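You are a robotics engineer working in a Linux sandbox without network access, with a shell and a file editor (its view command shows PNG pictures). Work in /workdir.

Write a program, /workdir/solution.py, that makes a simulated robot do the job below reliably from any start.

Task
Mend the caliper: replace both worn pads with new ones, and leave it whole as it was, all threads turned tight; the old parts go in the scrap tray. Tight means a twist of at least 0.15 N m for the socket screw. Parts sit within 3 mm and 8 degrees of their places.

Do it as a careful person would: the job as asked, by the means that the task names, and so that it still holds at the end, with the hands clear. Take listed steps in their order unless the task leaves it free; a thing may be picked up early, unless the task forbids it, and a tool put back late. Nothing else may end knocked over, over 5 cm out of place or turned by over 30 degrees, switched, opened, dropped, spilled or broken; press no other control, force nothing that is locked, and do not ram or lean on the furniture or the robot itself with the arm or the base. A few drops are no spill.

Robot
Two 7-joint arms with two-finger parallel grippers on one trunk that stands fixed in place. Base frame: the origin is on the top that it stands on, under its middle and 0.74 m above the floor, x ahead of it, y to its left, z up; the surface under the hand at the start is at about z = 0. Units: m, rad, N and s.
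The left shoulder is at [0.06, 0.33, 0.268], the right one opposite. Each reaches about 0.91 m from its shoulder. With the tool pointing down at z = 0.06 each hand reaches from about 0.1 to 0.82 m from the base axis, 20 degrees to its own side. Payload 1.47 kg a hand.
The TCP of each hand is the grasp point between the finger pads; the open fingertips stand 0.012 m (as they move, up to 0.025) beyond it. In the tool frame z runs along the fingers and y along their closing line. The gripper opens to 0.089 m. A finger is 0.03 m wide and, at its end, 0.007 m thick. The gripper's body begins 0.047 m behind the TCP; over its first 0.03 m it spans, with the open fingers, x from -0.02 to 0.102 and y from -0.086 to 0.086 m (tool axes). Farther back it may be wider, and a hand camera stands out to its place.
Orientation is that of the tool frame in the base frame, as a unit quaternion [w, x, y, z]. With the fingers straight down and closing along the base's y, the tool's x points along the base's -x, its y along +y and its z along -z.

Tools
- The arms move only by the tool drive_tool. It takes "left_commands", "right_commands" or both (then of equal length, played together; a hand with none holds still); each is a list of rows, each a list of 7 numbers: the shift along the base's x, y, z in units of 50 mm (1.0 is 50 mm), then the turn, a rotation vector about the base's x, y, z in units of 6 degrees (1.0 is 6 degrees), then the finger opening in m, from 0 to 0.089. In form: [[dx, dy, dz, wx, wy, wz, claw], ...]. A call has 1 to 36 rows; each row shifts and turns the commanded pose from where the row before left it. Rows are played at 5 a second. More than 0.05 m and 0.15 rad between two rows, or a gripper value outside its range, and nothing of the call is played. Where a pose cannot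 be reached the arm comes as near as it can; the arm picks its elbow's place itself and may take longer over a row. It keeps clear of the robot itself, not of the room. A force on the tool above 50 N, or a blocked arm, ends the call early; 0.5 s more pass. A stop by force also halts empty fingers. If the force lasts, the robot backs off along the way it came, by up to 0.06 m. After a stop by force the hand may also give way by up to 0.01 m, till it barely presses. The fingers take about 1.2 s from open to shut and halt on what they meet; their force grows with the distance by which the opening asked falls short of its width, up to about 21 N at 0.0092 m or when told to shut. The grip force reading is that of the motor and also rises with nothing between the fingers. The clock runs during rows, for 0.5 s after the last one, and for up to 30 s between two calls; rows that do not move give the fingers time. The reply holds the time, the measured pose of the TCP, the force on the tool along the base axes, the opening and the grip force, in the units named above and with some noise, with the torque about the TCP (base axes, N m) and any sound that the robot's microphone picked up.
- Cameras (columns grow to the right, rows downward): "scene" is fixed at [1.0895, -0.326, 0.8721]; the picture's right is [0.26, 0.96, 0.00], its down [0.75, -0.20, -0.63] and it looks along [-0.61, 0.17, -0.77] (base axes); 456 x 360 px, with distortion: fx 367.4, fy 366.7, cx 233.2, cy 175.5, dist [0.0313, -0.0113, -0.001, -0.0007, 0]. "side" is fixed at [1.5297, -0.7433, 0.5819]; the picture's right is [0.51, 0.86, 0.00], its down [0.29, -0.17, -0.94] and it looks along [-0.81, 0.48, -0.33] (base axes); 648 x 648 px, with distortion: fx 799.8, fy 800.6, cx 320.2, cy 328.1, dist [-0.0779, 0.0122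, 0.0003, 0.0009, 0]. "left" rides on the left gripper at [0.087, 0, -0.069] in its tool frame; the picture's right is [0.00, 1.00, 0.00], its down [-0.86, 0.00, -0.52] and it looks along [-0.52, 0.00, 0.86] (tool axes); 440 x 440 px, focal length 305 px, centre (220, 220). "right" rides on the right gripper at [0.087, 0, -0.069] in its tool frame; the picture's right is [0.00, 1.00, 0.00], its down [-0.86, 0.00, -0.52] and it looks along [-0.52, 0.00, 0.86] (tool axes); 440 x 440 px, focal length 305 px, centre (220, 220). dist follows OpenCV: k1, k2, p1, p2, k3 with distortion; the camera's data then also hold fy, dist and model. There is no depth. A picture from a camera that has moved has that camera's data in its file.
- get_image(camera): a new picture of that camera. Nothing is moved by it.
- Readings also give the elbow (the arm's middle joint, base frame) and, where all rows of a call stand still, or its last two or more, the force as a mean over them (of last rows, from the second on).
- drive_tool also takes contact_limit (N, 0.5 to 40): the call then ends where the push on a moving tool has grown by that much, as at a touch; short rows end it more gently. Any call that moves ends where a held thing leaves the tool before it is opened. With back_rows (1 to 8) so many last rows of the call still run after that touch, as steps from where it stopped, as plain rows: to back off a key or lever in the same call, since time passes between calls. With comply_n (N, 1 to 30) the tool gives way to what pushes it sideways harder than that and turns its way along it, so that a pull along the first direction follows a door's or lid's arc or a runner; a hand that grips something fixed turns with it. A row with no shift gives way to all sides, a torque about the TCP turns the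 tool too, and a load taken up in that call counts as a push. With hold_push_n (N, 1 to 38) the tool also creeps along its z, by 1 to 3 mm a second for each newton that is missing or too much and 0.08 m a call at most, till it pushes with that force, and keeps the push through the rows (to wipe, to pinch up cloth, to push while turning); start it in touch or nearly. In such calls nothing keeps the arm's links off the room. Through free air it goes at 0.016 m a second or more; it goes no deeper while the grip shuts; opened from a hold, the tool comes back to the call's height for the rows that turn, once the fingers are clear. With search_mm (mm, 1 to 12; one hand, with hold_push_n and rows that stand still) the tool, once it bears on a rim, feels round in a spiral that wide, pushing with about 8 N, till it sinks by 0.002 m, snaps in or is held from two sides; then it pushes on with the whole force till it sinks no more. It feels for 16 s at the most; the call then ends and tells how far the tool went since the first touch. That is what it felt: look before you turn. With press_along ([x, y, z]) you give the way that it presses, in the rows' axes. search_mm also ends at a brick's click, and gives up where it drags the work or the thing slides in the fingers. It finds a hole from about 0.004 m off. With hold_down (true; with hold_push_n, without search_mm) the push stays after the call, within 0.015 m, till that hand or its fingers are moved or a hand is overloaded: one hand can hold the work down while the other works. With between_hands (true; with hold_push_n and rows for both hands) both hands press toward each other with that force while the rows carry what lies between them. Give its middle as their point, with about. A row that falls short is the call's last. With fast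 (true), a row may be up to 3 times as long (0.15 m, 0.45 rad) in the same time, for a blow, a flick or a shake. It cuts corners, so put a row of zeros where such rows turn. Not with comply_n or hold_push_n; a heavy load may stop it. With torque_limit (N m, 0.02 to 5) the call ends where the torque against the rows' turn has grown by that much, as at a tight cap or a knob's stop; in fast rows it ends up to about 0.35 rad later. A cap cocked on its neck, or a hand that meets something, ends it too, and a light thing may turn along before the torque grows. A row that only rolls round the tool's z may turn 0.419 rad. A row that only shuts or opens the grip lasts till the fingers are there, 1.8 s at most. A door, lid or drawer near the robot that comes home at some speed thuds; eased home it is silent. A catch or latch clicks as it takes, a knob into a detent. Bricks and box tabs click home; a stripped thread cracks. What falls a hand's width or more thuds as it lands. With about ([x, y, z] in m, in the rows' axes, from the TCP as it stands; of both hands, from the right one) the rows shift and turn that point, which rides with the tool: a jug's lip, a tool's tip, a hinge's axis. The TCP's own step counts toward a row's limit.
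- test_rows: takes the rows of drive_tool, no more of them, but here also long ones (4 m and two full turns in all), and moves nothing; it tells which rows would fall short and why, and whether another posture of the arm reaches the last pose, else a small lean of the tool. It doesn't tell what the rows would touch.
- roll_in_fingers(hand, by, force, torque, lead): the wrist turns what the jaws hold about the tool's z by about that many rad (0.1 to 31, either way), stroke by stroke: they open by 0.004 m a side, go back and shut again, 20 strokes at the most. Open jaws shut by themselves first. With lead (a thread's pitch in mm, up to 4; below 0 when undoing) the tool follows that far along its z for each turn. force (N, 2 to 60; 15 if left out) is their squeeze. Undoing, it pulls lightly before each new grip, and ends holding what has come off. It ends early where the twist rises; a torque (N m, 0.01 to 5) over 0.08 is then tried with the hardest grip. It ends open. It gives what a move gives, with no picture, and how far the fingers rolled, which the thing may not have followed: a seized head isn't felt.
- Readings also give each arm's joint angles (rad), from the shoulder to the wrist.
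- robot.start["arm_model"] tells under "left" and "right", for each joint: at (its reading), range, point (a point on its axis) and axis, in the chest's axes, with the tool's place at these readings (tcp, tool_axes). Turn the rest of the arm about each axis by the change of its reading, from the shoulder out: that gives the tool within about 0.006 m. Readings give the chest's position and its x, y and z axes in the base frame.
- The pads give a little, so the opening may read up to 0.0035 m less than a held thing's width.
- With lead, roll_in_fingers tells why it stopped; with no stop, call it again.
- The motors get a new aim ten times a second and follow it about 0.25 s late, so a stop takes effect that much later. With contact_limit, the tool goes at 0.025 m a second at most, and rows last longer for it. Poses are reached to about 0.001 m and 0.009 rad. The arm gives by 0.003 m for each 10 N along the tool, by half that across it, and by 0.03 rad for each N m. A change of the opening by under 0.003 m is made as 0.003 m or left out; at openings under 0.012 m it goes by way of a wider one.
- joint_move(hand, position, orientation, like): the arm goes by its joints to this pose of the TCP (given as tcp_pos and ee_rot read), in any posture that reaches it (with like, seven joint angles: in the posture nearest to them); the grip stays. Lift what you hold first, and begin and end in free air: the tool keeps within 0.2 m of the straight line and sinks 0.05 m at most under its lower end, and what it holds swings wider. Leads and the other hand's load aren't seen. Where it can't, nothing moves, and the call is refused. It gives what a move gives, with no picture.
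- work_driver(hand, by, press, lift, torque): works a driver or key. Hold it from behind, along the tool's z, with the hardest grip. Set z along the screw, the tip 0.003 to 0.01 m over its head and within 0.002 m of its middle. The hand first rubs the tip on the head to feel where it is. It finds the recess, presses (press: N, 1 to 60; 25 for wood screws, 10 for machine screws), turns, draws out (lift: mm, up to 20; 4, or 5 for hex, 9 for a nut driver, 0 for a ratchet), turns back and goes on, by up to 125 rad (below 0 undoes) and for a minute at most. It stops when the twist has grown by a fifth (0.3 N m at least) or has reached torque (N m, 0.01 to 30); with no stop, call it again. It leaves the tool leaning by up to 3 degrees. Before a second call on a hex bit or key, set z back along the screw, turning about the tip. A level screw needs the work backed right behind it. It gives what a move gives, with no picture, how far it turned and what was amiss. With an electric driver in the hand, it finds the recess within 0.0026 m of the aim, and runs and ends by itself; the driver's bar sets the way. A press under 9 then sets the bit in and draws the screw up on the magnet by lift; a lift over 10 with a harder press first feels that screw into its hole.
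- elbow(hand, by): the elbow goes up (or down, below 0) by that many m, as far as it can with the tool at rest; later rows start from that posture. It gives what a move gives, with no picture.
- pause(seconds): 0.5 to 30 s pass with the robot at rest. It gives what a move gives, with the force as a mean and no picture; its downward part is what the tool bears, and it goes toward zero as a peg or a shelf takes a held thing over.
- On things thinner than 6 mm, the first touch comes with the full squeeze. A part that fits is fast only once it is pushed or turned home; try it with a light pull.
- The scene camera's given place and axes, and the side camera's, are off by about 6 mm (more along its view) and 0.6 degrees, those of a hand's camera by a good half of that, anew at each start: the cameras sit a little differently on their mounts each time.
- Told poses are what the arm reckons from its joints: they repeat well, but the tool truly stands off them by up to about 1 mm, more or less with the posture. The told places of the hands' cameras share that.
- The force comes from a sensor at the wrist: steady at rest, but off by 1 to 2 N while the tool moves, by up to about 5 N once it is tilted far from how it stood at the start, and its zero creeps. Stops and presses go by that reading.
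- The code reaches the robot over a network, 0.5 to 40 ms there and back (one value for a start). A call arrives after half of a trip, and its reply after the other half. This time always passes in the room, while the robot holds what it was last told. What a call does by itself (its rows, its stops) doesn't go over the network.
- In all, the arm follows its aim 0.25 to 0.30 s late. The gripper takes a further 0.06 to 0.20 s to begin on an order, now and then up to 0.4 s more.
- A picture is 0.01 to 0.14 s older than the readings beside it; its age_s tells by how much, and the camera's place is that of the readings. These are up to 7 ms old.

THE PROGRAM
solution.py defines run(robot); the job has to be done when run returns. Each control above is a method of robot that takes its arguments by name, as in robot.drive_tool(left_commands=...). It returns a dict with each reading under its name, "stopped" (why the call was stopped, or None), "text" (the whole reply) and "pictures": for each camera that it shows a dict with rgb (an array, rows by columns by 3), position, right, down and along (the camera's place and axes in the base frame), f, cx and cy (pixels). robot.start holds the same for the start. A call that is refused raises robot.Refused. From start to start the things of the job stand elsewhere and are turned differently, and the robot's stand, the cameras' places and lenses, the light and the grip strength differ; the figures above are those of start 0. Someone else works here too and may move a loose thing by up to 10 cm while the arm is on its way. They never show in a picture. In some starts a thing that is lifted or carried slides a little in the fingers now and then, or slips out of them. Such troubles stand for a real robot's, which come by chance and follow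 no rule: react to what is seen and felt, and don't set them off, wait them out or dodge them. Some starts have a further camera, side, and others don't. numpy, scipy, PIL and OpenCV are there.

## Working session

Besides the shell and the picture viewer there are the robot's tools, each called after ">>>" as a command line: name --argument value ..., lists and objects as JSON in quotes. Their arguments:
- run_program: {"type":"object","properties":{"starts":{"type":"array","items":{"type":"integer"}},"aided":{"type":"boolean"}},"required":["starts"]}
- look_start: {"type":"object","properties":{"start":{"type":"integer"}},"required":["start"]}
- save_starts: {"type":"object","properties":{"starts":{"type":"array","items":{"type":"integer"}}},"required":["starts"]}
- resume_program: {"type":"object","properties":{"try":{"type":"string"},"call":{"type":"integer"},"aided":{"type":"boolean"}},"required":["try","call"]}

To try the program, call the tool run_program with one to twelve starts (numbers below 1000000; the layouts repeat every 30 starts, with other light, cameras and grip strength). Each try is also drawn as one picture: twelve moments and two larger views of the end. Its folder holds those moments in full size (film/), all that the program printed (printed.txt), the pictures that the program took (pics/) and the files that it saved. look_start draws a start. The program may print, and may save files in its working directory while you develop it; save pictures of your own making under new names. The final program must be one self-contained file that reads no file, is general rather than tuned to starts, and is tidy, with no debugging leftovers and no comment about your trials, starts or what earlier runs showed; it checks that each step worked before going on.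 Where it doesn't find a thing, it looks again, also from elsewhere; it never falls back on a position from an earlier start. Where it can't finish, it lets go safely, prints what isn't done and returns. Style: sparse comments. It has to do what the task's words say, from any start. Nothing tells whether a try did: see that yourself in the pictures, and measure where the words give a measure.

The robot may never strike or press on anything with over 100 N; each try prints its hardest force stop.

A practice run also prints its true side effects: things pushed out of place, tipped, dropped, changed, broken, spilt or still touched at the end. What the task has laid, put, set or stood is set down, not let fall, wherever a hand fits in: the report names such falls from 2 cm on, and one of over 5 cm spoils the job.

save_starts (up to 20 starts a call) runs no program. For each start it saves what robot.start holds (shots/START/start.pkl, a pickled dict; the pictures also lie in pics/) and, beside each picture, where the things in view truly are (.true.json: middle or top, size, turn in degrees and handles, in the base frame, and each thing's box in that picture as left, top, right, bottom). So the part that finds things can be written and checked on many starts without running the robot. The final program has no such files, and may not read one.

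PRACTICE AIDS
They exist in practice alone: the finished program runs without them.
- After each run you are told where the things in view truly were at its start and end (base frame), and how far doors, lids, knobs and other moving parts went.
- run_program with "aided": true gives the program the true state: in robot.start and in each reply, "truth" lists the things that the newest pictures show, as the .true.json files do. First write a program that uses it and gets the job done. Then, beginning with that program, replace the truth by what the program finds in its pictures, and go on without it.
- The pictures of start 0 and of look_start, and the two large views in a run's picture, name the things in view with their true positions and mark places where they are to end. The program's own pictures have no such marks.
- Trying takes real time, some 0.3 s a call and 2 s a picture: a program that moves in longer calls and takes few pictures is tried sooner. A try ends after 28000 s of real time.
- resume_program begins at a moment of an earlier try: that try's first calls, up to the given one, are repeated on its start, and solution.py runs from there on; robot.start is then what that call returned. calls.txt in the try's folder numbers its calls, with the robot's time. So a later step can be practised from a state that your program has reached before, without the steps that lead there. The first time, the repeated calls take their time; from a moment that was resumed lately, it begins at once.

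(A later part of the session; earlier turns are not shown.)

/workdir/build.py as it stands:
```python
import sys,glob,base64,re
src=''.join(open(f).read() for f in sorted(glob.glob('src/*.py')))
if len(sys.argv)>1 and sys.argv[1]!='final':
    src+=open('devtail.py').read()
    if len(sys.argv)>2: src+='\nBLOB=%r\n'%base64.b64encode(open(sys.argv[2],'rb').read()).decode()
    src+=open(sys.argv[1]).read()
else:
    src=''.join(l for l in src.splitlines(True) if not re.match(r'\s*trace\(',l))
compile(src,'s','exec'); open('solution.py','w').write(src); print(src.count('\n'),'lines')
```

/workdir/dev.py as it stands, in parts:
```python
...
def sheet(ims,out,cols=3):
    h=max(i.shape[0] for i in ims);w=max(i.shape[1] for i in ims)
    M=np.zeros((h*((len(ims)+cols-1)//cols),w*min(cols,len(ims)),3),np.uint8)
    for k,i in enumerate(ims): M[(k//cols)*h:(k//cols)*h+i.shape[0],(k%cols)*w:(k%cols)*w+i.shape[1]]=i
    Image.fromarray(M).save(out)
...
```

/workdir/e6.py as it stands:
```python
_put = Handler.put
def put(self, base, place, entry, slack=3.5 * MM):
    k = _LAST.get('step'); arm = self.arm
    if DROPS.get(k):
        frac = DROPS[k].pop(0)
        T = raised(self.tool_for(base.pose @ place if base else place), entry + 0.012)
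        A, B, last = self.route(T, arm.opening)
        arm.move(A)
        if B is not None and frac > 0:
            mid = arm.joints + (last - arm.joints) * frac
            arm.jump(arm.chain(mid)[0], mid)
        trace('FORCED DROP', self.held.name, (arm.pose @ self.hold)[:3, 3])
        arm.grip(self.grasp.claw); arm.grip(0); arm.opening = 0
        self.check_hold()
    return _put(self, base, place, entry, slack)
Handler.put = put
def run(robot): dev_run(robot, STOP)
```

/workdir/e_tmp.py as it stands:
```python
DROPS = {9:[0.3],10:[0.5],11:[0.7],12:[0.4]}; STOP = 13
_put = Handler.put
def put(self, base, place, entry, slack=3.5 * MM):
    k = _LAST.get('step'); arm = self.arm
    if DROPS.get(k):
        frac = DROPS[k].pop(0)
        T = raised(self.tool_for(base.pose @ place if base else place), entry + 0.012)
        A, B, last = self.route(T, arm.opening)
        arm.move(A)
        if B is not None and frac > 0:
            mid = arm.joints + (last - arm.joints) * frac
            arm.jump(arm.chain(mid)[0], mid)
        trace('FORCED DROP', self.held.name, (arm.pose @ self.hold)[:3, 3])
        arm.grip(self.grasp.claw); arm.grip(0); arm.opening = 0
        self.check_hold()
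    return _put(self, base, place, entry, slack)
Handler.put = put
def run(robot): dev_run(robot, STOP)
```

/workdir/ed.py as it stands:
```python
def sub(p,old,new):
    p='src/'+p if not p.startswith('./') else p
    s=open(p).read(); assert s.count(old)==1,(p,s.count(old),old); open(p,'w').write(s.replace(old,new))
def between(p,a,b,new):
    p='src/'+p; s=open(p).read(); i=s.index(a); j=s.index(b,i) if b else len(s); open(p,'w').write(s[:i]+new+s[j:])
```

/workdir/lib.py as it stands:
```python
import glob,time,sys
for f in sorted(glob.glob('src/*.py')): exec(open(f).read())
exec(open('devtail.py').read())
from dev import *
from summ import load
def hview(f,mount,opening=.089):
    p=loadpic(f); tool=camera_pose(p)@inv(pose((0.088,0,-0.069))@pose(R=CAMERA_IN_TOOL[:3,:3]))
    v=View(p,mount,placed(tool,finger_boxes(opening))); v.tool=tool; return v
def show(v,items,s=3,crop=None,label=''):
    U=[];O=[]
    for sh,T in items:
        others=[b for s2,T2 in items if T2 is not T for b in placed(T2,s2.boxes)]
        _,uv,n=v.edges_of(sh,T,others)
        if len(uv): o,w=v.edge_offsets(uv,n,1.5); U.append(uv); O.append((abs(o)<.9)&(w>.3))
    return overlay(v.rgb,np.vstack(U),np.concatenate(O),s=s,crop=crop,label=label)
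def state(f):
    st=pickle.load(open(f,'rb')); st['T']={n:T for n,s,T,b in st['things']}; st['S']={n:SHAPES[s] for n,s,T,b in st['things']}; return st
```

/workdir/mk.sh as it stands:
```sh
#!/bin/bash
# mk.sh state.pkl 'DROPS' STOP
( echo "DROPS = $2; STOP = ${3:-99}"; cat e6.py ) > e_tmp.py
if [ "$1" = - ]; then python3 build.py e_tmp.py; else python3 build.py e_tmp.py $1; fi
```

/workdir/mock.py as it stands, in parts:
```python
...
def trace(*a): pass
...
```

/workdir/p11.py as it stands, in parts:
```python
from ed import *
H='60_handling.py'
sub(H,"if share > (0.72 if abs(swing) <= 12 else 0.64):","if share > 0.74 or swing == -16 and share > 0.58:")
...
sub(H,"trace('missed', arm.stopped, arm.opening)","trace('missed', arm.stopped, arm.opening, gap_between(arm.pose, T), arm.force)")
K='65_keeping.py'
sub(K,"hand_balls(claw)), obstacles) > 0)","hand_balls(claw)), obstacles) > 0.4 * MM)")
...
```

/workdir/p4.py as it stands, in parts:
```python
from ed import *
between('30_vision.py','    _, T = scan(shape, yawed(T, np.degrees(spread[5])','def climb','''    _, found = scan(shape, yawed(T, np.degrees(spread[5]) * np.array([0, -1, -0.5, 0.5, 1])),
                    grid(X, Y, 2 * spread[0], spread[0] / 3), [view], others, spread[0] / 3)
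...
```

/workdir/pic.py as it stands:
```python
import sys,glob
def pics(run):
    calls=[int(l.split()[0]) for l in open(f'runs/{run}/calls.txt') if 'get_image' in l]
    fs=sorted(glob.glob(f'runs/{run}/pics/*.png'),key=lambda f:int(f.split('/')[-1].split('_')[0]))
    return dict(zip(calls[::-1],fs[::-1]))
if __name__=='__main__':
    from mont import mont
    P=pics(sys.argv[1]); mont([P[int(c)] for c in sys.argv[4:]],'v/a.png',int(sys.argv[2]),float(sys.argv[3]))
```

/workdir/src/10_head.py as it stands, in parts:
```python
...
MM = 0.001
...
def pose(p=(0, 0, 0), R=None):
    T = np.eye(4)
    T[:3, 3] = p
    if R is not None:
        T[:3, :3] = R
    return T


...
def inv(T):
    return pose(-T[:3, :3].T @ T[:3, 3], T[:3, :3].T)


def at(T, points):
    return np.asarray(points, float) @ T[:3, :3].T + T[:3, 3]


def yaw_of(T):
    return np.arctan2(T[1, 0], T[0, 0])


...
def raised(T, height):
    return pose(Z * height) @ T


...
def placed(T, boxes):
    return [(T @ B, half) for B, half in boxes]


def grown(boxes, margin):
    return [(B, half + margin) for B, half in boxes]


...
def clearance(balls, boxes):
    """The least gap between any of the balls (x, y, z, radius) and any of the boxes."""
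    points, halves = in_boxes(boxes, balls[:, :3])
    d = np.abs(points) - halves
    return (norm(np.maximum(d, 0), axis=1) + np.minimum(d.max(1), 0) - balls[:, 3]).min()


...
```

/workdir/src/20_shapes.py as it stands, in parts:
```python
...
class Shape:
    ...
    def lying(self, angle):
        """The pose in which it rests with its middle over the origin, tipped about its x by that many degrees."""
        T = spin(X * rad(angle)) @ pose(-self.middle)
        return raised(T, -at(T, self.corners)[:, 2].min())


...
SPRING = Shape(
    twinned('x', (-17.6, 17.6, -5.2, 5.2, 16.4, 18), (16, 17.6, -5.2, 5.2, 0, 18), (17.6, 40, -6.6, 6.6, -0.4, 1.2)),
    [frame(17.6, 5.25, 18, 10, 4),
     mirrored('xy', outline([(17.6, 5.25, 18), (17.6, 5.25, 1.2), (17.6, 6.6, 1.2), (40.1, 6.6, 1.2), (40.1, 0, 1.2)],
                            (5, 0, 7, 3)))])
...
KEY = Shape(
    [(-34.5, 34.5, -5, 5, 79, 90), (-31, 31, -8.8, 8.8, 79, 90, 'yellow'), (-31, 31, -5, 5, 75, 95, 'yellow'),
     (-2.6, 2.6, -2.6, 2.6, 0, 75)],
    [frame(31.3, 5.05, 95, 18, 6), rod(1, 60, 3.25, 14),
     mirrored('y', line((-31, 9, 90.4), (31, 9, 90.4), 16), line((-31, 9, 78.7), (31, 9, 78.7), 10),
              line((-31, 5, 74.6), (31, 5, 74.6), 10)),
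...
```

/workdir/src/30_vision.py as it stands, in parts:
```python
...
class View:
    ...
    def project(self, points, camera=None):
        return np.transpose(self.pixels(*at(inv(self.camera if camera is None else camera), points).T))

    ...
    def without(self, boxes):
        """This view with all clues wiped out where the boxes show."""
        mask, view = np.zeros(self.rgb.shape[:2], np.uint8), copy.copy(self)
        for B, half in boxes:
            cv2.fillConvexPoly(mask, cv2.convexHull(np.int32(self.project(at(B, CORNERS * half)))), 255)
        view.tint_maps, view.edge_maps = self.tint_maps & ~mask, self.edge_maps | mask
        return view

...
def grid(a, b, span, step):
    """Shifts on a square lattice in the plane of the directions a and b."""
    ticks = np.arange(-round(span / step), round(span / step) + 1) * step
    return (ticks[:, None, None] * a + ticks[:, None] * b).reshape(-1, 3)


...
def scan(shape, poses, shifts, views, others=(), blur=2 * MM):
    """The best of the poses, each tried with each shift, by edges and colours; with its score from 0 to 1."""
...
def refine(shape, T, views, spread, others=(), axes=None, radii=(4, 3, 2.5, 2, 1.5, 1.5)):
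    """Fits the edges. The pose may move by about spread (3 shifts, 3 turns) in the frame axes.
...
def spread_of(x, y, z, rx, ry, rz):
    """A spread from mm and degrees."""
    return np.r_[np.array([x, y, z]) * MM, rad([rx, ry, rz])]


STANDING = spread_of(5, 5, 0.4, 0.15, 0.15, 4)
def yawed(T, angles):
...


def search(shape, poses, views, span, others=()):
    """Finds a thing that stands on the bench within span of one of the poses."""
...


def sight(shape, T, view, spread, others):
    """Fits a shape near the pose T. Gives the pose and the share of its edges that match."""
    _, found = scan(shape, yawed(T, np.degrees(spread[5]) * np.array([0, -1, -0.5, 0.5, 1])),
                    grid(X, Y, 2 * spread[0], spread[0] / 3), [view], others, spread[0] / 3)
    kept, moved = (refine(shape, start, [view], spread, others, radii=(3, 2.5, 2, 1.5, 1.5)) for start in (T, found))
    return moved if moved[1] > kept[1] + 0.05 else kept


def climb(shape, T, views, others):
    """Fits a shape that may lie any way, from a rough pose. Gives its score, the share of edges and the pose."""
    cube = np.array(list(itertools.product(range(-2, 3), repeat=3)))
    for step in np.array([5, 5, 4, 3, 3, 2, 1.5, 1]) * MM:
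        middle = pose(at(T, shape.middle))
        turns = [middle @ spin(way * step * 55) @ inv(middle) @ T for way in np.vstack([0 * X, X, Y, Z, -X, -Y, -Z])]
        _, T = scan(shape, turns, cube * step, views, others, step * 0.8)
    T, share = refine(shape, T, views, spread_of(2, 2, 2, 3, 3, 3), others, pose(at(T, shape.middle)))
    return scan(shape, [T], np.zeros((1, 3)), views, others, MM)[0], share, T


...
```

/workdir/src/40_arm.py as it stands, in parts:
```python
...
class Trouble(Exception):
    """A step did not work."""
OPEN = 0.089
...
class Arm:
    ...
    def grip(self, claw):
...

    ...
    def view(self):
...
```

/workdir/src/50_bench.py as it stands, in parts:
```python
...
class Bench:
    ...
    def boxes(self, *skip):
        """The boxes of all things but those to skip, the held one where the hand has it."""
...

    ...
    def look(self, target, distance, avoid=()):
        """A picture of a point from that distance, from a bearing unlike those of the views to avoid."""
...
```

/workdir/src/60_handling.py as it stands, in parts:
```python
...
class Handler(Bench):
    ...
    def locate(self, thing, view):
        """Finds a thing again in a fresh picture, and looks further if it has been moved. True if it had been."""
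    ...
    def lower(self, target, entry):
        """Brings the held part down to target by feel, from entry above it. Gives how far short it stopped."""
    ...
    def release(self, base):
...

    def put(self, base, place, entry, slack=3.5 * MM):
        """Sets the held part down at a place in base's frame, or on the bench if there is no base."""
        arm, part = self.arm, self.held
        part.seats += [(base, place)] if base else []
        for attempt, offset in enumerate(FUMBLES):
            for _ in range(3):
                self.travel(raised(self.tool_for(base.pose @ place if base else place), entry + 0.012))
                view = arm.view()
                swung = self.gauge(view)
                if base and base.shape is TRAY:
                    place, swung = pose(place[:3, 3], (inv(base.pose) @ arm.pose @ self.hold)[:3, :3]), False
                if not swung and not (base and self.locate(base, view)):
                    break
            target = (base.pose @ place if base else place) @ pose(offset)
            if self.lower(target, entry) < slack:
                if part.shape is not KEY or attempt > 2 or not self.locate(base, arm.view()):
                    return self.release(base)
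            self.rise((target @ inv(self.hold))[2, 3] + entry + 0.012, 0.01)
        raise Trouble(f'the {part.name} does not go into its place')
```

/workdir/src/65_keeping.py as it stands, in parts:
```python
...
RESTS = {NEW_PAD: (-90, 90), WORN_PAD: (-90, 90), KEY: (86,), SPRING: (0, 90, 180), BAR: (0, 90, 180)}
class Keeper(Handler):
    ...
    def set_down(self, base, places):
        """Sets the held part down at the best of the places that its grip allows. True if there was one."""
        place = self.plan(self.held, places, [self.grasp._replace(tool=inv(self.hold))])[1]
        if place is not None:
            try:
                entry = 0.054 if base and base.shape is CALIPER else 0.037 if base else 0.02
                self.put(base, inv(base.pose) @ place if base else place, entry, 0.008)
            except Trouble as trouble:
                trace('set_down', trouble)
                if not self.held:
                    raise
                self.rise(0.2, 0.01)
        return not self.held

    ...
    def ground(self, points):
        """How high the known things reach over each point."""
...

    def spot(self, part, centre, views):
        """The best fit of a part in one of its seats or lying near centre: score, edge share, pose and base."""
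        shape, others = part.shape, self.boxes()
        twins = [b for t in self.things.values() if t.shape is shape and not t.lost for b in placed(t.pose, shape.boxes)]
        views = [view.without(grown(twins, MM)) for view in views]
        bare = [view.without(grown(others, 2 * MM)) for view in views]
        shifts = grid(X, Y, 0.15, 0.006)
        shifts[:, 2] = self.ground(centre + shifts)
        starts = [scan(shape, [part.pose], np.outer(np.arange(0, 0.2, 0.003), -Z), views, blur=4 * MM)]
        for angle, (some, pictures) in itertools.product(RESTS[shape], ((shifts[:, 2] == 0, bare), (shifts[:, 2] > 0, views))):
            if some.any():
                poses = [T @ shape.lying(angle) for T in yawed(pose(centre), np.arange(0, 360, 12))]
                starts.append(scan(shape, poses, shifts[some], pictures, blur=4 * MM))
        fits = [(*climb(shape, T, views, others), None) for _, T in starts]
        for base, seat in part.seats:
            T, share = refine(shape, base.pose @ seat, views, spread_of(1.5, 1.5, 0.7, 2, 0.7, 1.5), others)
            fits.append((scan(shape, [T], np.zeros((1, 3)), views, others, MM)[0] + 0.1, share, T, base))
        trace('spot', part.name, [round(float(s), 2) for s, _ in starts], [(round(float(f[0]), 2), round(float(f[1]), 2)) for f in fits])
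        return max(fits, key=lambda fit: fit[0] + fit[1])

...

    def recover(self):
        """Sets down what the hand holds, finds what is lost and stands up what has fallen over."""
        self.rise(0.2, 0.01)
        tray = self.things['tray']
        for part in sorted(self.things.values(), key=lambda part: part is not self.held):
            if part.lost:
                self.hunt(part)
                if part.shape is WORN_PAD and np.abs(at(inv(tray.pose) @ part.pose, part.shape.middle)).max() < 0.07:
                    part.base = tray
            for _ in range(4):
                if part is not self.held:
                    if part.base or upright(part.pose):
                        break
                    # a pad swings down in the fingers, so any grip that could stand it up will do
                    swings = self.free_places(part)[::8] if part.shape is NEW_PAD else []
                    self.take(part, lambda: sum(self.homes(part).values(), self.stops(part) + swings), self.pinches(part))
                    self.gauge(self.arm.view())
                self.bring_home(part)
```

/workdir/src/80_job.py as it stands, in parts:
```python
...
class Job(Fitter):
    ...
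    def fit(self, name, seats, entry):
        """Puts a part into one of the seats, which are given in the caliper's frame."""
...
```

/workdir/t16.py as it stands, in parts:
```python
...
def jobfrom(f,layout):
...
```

View /workdir/v/a.png

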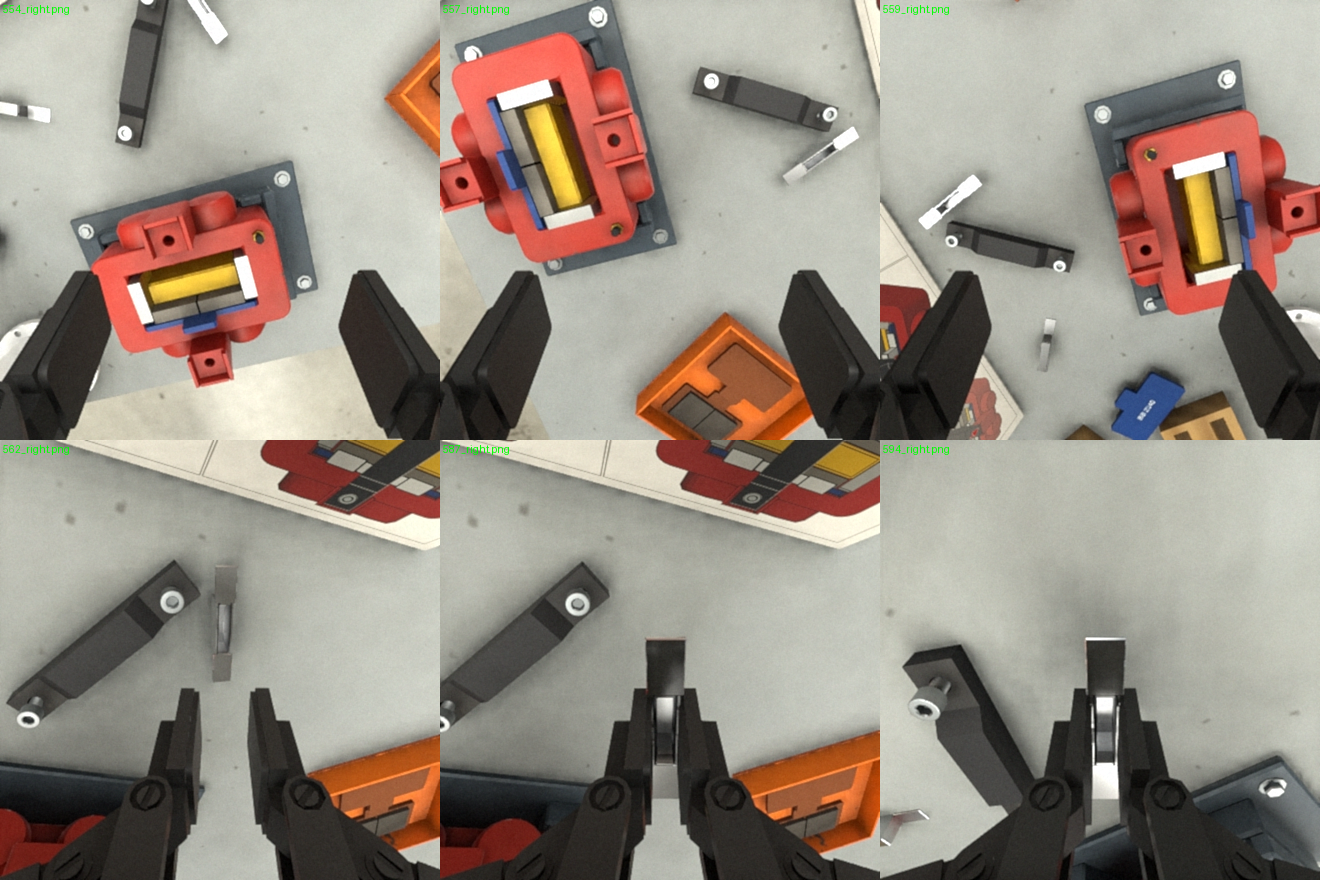

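```bash
cd /workdir && cat > t21.py <<'EOF'
from t16 import *
from pic import pics
P=pics('025_start112')
job=jobfrom('runs/025_start112/state_483.pkl',22)
p=job.things['spring 1']; p.lost=True; others=job.boxes(); ims=[]
for cs in ((501,503,505),(511,513,515),(521,523,525)):
  views=[hview(P[c],job.arm.mount,0.089 if c<506 else .02) for c in cs]
  for a in (0,90,180):
    _,T=search(SPRING,[T@SPRING.lying(a) for T in yawed(pose((.5,-.303,0)),np.arange(0,360,12))],views,0.03,others)
    T,sh=refine(SPRING,T,views,STANDING,others)
    s=scan(SPRING,[T],np.zeros((1,3)),views,others,MM)[0]
    c=climb(SPRING,T,views,others)
    print(cs,a,round(s,2),round(sh,2),np.round(at(T,SPRING.middle),4),round(np.degrees(yaw_of(T))),'climb',np.round(c[:2],2),np.round(c[2][:3,2],2))
    if cs[0]==511 and a!=90:
      for v in views:
        u=v.project(at(T,SPRING.middle)); ims.append(show(v,[(SPRING,T)],4,(u[0]-50,u[1]-50,u[0]+50,u[1]+50),str(a)))
sheet(ims,'v/a.png',3)
EOF
python3 t21.py
```

```text
(501, 503, 505) 0 0.35 0.44 [ 0.4989 -0.304   0.0091] 63 climb [0.56 0.56] [0.02 0.45 0.89]
(501, 503, 505) 90 0.33 0.35 [ 0.5041 -0.3028  0.0067] -116 climb [0.37 0.54] [-0.87  0.39 -0.32]
(501, 503, 505) 180 0.57 0.77 [ 0.5    -0.3021  0.0094] 67 climb [0.56 0.67] [ 0.14 -0.04 -0.99]
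(511, 513, 515) 0 0.35 0.49 [ 0.4985 -0.303   0.0093] -111 climb [0.51 0.66] [ 0.13 -0.06  0.99]
(511, 513, 515) 90 0.33 0.45 [ 0.5024 -0.3041  0.0066] -116 climb [0.43 0.54] [-0.88  0.48  0.04]
(511, 513, 515) 180 0.53 0.65 [ 0.4998 -0.3027  0.0099] -113 climb [0.59 0.76] [-0.06  0.04 -1.  ]
(521, 523, 525) 0 0.36 0.44 [ 0.4989 -0.3043  0.0093] 63 climb [0.47 0.66] [-0.01 -0.04  1.  ]
(521, 523, 525) 90 0.36 0.43 [ 0.4997 -0.3011  0.0067] -113 climb [0.37 0.52] [-0.91  0.39 -0.17]
(521, 523, 525) 180 0.52 0.59 [ 0.4996 -0.3025  0.0099] -113 climb [0.58 0.76] [-0.05  0.04 -1.  ]
```

View /workdir/v/a.png

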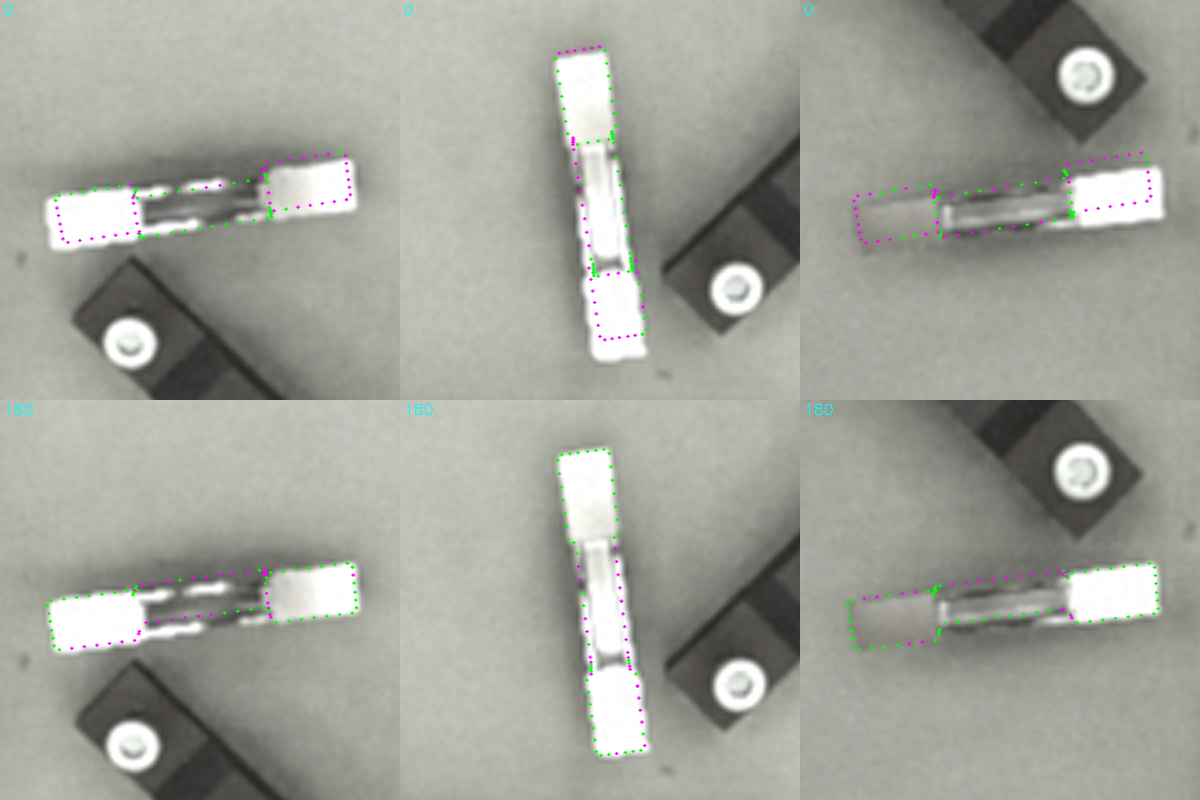

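```bash
cd /workdir && cat > p12.py <<'EOF'
from ed import *
K='65_keeping.py'
between(K,"    def spot(","    def recover",'''    def spot(self, part, centre, span, views):
        """The best fit of a part in one of its seats or lying near centre: its merit, edge share, pose and base."""
        shape, others = part.shape, self.boxes()
        twins = [b for t in self.things.values() if t.shape is shape and not t.lost for b in placed(t.pose, shape.boxes)]
        views = [view.without(grown(twins, MM)) for view in views]
        bare = [view.without(grown(others, 2 * MM)) for view in views]
        shifts = grid(X, Y, span, 0.006)
        shifts[:, 2] = self.ground(centre + shifts)
        fits, starts = [], [scan(shape, [part.pose], np.outer(np.arange(0, 0.2, 0.003), -Z), views, blur=4 * MM)[1]]

        def note(T, share, bonus, base=None):
            fits.append((scan(shape, [T], np.zeros((1, 3)), views, others, MM)[0] + share + bonus, share, T, base))

        for angle, on_bench in itertools.product(RESTS[shape], (True, False)):
            some = shifts[(shifts[:, 2] == 0) == on_bench]
            if len(some):
                poses = [T @ shape.lying(angle) for T in yawed(pose(centre), np.arange(0, 360, 12))]
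                starts.append(scan(shape, poses, some, bare if on_bench else views, blur=4 * MM)[1])
                _, T = search(shape, starts[-1:], views, 0.006, others)
                note(*refine(shape, T, views, STANDING, others), -0.15 * (not on_bench))
        for start in starts:
            T, share = climb(shape, start, views, others)
            if abs(clearance(np.c_[at(T, shape.corners), 0 * shape.corners[:, 0]], others)) < 0.006:
                note(T, share, -0.2)
        for base, seat in part.seats:
            note(*refine(shape, base.pose @ seat, views, spread_of(1.5, 1.5, 0.7, 2, 0.7, 1.5), others), 0.05, base)
        trace('spot', part.name, [(round(float(f[0]), 2), round(float(f[1]), 2)) for f in fits])
        return max(fits, key=lambda fit: fit[0])

    def views_of(self, point, distance):
        views = []
        for _ in range(3):
            views += filter(None, [self.look(point, distance, views)])
        return views

    def hunt(self, part):
        """Looks for a lost part from several sides, first where it was last and then all round."""
        last = at(part.pose, part.shape.middle) * [1, 1, 0]
        self.arm.grip(OPEN)
        for x, y in ((0, 0), (0.18, 0), (-0.18, 0), (0, 0.18), (0, -0.18), (0.18, 0.18), (-0.18, -0.18),
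                     (0.18, -0.18), (-0.18, 0.18)):
            views = self.views_of(last + (x, y, 0.03), 0.32)
            merit, _, T, _ = self.spot(part, last + (x, y, 0), 0.15, views)
            if merit > 0.8:
                middle = at(T, part.shape.middle)
                views = self.views_of(middle, 0.22) or views
                merit, share, T, base = self.spot(part, middle * [1, 1, 0], 0.024, views)
                trace('hunt', part.name, merit, share, base and base.name, at(T, part.shape.middle), np.round(T[:3, :3].T, 2).tolist())
                if merit > 0.95 and share > 0.5:
                    part.pose, part.base, part.lost = T, base, False
                    return
        raise Trouble(f'the {part.name} is lost')

''')
V='30_vision.py'
sub(V,"Gives its score, the share of edges and the pose.","Gives the pose and the share of its edges that match.")
sub(V,'''    T, share = refine(shape, T, views, spread_of(2, 2, 2, 3, 3, 3), others, pose(at(T, shape.middle)))
    return scan(shape, [T], np.zeros((1, 3)), views, others, MM)[0], share, T
''','''    return refine(shape, T, views, spread_of(2, 2, 2, 3, 3, 3), others, pose(at(T, shape.middle)))
''')
sub(V,"for step in np.array([5, 5, 4, 3, 3, 2, 1.5, 1]) * MM:","for step in np.array([4, 4, 3, 3, 2, 2, 1.5, 1]) * MM:")
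H='60_handling.py'
sub(H,"def put(self, base, place, entry, slack=3.5 * MM):","def put(self, base, place, entry, slack=3.5 * MM):")
sub(H,'''            if self.lower(target, entry) < slack:
                if part.shape is not KEY or attempt > 2 or not self.locate(base, arm.view()):
                    return self.release(base)
''','''            short = self.lower(target, entry)
            if not base and short < slack:
                self.hold = inv(arm.pose) @ raised(arm.pose @ self.hold, -short)
            if short < slack and (part.shape is not KEY or not base or attempt > 2 or not self.locate(base, arm.view())):
                return self.release(base)
''')
sub(K,"place if base else place, entry, 0.008)","place if base else place, entry, 0.008 if base else 0.014)")
EOF
python3 p12.py; cat > t22.py <<'EOF'
from t16 import *
from pic import pics
P=pics('025_start112')
job=jobfrom('runs/025_start112/state_483.pkl',22)
p=job.things['spring 1']; p.lost=True; p.pose=raised(p.pose,.1)
for cs,c,span in (((501,503,505),(.3736,-.4018,0),.15),((511,513,515),(.5,-.3,0),.024)):
  views=[hview(P[c],job.arm.mount,0.089 if c<506 else .02) for c in cs]; t0=time.time()
  m,sh,T,b=job.spot(p,np.array(c),span,views); print(m,sh,at(T,SPRING.middle),T[:3,2],time.time()-t0)
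print(job.spot(p,np.array((.45,-.5,0)),.1,[hview(P[c],job.arm.mount,0.089) for c in (501,503,505)])[:2])
print(job.spot(p,np.array((.45,-.5,0)),.1,[])[:2])
EOF
python3 t22.py
```

```text
[483 0s] spot spring 1 [(0.72, 0.38), (0.78, 0.54), (0.77, 0.43), (0.82, 0.53), (1.32, 0.75), (0.0, 0.13), (0.8, 0.59)]
1.3225241924854036 0.75 [ 0.4999 -0.3022  0.0094] [ 0.0009  0.0005 -1.    ] 1.5311615467071533
[483 0s] spot spring 1 [(0.75, 0.42), (0.42, 0.34), (0.78, 0.45), (0.57, 0.43), (1.18, 0.65), (0.25, 0.27), (0.67, 0.5), (0.51, 0.41), (1.35, 0.88)]
1.3527983253040128 0.8813559322033898 [ 0.4541 -0.28    0.0014] [-0.1862  0.3492 -0.9184] 1.0758774280548096
[483 0s] spot spring 1 [(0.48, 0.27), (0.49, 0.32), (0.58, 0.32), (0.85, 0.54), (0.4, 0.17), (0.65, 0.44), (-0.2, 0.0), (0.98, 0.74), (0.49, 0.38)]
(np.float64(0.9832471308920547), np.float64(0.7368421052631579))
[483 0s] spot spring 1 [(0.0, 0.0), (-0.15, 0.0), (0.0, 0.0), (-0.15, 0.0), (0.0, 0.0), (-0.15, 0.0)]
(np.float64(0.0), 0.0)
```

```bash
cd /workdir && cat > p13.py <<'EOF'
from ed import *
K='65_keeping.py'
between(K,"        def note(","        for angle, on_bench",'''        def note(T, share, level, base=None):
            points = at(T, shape.edges[:, :3])
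            gap = clearance(np.c_[points, np.zeros(len(points))], others)
            if base or min(gap, points[:, 2].min()) > -0.003 and (level or gap < 0.006):
                score = scan(shape, [T], np.zeros((1, 3)), views, others, MM)[0]
                fits.append((score + share + 0.05 * bool(base) - 0.2 * (not level), share, T, base))

''')
sub(K,"others), -0.15 * (not on_bench))","others), on_bench)")
between(K,"            T, share = climb(","        for base, seat","            note(*climb(shape, start, views, others), False)\n")
sub(K,"others), 0.05, base)","others), True, base)")
sub(K,"        fits, starts = [], [scan(shape, [part.pose], np.outer(np.arange(0, 0.2, 0.003), -Z), views, blur=4 * MM)[1]]\n",
"        starts = [scan(shape, [part.pose], np.outer(np.arange(0, 0.2, 0.003), -Z), views, blur=4 * MM)[1]]\n        fits = [(0, 0, part.pose, None)]\n")
between(K,"        last = at(part.pose, part.shape.middle) * [1, 1, 0]","    def recover",'''        last, best = at(part.pose, part.shape.middle) * [1, 1, 0], (0.9, 0, None, None)
        self.arm.grip(OPEN)
        for shift in sorted(grid(X, Y, 0.18, 0.18), key=norm):
            merit, _, T, _ = self.spot(part, last + shift, 0.15, self.views_of(last + shift + Z * 0.03, 0.32))
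            if merit > 0.75:
                middle = at(T, part.shape.middle)
                fit = self.spot(part, middle * [1, 1, 0], 0.024, self.views_of(middle, 0.22))
                best = max(best, fit, key=lambda fit: fit[0])
                trace('hunt', part.name, fit[0], fit[1], fit[3] and fit[3].name, at(fit[2], part.shape.middle), np.round(fit[2][:3, :3].T, 2).tolist())
            if best[0] > 1.05:
                break
        if best[2] is None:
            raise Trouble(f'the {part.name} is lost')
        part.pose, part.base, part.lost = best[2], best[3], False

''')
EOF
python3 p13.py; python3 t22.py; ./mk.sh runs/021_start111/state_116.pkl '{2:[0.5],4:[0.6],5:[0.35],6:[0.6],8:[0.5],12:[0.3]}' 13
```

```text
[483 0s] spot spring 1 [(0.0, 0.0), (0.72, 0.38), (0.73, 0.54), (0.77, 0.43), (1.32, 0.75), (-0.05, 0.13)]
1.3225241924854036 0.75 [ 0.4999 -0.3022  0.0094] [ 0.0009  0.0005 -1.    ] 1.6138222217559814
[483 0s] spot spring 1 [(0.0, 0.0), (0.75, 0.42), (0.37, 0.34), (0.78, 0.45), (0.52, 0.43), (1.18, 0.65), (0.2, 0.27), (0.67, 0.5), (0.51, 0.41)]
1.1802900540717607 0.6510638297872341 [ 0.4998 -0.3027  0.0099] [ 0.0005  0.0003 -1.    ] 1.107050895690918
[483 0s] spot spring 1 [(0.0, 0.0), (0.48, 0.27), (0.44, 0.32), (0.58, 0.32), (0.4, 0.17), (0.6, 0.44)]
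(np.float64(0.6002266364795337), np.float64(0.4396135265700483))
[483 0s] spot spring 1 [(0.0, 0.0), (0.0, 0.0), (-0.2, 0.0), (0.0, 0.0), (-0.2, 0.0), (0.0, 0.0), (-0.2, 0.0)]
(0, 0)
1828 lines
```

>>> resume_program --try "021_start111" --call 116 --aided true

```text
start 111: the program ran to its end; ended at 1304 s after 764 calls; force stops 0; side effects: none; picture: runs/026_start111/film.png
truly, at the start (base frame, m): new brake pad middle [0.473, 0.677, 0.04], turned -137.0 degrees; pad spring middle [0.266, 0.441, 0.099], turned -135.0 degrees; new brake pad middle [0.506, 0.641, 0.04], turned -137.0 degrees; pad spring middle [0.3, 0.407, 0.099], turned -135.0 degrees; retaining bar middle [0.283, 0.424, 0.119], turned -135.0 degrees; socket screw middle [0.242, 0.465, 0.114], turned -135.0 degrees; socket screw middle [0.324, 0.383, 0.114], turned -135.0 degrees; worn pad middle [0.267, 0.44, 0.072], turned -135.0 degrees; worn pad middle [0.299, 0.408, 0.072], turned 45.0 degrees; scrap tray top [0.146, 0.1, 0.004], turned -143.0 degrees; brake caliper middle [0.283, 0.424, 0.072], turned -135.0 degrees; hex key middle [0.561, 0.562, 0.054], turned -15.0 degrees; leaflet middle [0.594, 0.187, 0.133], turned -131.0 degrees; key holder middle [0.552, 0.528, 0.018], turned -105.0 degrees; pad holder middle [0.488, 0.66, 0.013], turned -137.0 degrees; scrap tray middle [0.146, 0.1, 0.015], turned -143.0 degrees
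truly, at the end (base frame, m): new brake pad middle [0.473, 0.677, 0.04], turned -137.0 degrees; pad spring middle [0.266, 0.441, 0.099], turned -135.0 degrees; new brake pad middle [0.506, 0.641, 0.04], turned -137.0 degrees; pad spring middle [0.481, 0.383, 0.006], turned -49.0 degrees; retaining bar middle [0.405, 0.276, 0.01], turned -74.0 degrees; socket screw middle [0.349, 0.262, 0.014], turned 66.0 degrees; socket screw middle [0.461, 0.294, 0.014], turned 96.0 degrees; worn pad middle [0.267, 0.44, 0.072], turned -135.0 degrees; worn pad middle [0.299, 0.408, 0.072], turned 45.0 degrees; scrap tray top [0.146, 0.1, 0.004], turned -143.0 degrees; brake caliper middle [0.283, 0.424, 0.072], turned -135.0 degrees; key holder middle [0.554, 0.527, 0.018], turned -103.0 degrees; leaflet middle [0.594, 0.187, 0.133], turned -131.0 degrees; hex key middle [0.562, 0.562, 0.054], turned 166.0 degrees; pad holder middle [0.488, 0.66, 0.013], turned -137.0 degrees; scrap tray middle [0.146, 0.1, 0.015], turned -143.0 degrees
   -0.2   0.1  -0.    0.  -43.2]
[841 1260s] searched spring 1 0.8161 [ 0.2  0.6  0.   0.1 -0.3 45.5]
[846 1268s]   <drive_tool> stopped in row 8 (left hand): TOUCH
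[846 1268s] missed stopped in row 8 (left hand): TOUCHuch 0.0436 [ 0.2 -0.4 -9.2  2.7  0.1 -0.2] [-0.1  1.   2.7]
[849 1270s] take spring 1 0.035 [ 0.   -0.44 -0.9 ] [0.2828 0.1844 0.0004]
[851 1273s] locate spring 1 0.5692 [ -0.1   0.5   0.2   0.2  -0.2 -38.1]
[853 1274s] locate spring 1 0.4727 [  0.1   0.3   0.2   0.2  -0.1 -16.4]
[853 1274s] searched spring 1 0.4727 [  0.1   0.3   0.2   0.2  -0.1 -15.8]
[856 1278s] searched spring 1 0.9195 [ 0.2 -0.3  0.   0.1 -0.3 40.8]
[860 1285s]   <drive_tool> stopped in row 8 (left hand): TOUCH
[860 1285s] missed stopped in row 8 (left hand): TOUCHuch 0.0436 [ 0.2  0.1 -9.6 -2.1 -1.3 -1.2] [0.3 0.7 0.7]
[863 1287s] take spring 1 0.035 [ 0.   -0.44 -0.9 ] [0.2828 0.1844 0.0004]
[865 1290s] locate spring 1 0.5303 [ -0.1   0.1   0.1   0.2  -0.2 -43.2]
[865 1290s] searched spring 1 0.5606 [ -0.1   0.1   0.2   0.2  -0.2 -43.3]
[867 1291s] locate spring 1 0.5357 [  0.1   0.3   0.2   0.2  -0.1 -20.9]
[867 1291s] searched spring 1 0.5179 [  0.1   0.3   0.2   0.2  -0.1 -20.7]
[870 1295s] searched spring 1 0.7701 [-0.  -1.  -0.1  0.1 -0.3  4.3]
[873 1301s]   <drive_tool> stopped in row 8 (left hand): TOUCH
[873 1301s] missed stopped in row 8 (left hand): TOUCHuch 0.0436 [-0.1 -0.6 -5.1 11.5 -1.  -1.3] [0.3 0.5 0.4]
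[876 1304s] TROUBLE the spring 1 could not be gripped
Traceback (most recent call last):
  File "solution.py", line 1805, in dev_run
    trace('=====', k, name); _LAST['step'] = k; job.attempt(step); save_state(job, k + 1)
                                                ~~~~~~~~~~~^^^^^^
  File "solution.py", line 1714, in attempt
    self.recover()
    ~~~~~~~~~~~~^^
  File "solution.py", line 1441, in recover
    self.take(part, lambda: sum(self.homes(part).values(), self.stops(part) + swings), self.pinches(part))
    ~~~~~~~~~^^^^^^^^^^^^^^^^^^^^^^^^^^^^^^^^^^^^^^^^^^^^^^^^^^^^^^^^^^^^^^^^^^^^^^^^^^^^^^^^^^^^^^^^^^^^^
  File "solution.py", line 1118, in take
    self.lose(part, 'could not be gripped')
    ~~~~~~~~~^^^^^^^^^^^^^^^^^^^^^^^^^^^^^^
  File "solution.py", line 843, in lose
    raise Trouble(f'the {part.name} {reason}')
<run_path>.Trouble: the spring 1 could not be gripped

[877 1304s]      TRUE retaining bar [0.405, 0.276, 0.01] -74.0 [0.024, 0.142, 0.02]
[877 1304s]      TRUE socket screw [0.349, 0.262, 0.014] 66.0 [0.013, 0.013, 0.028]
```

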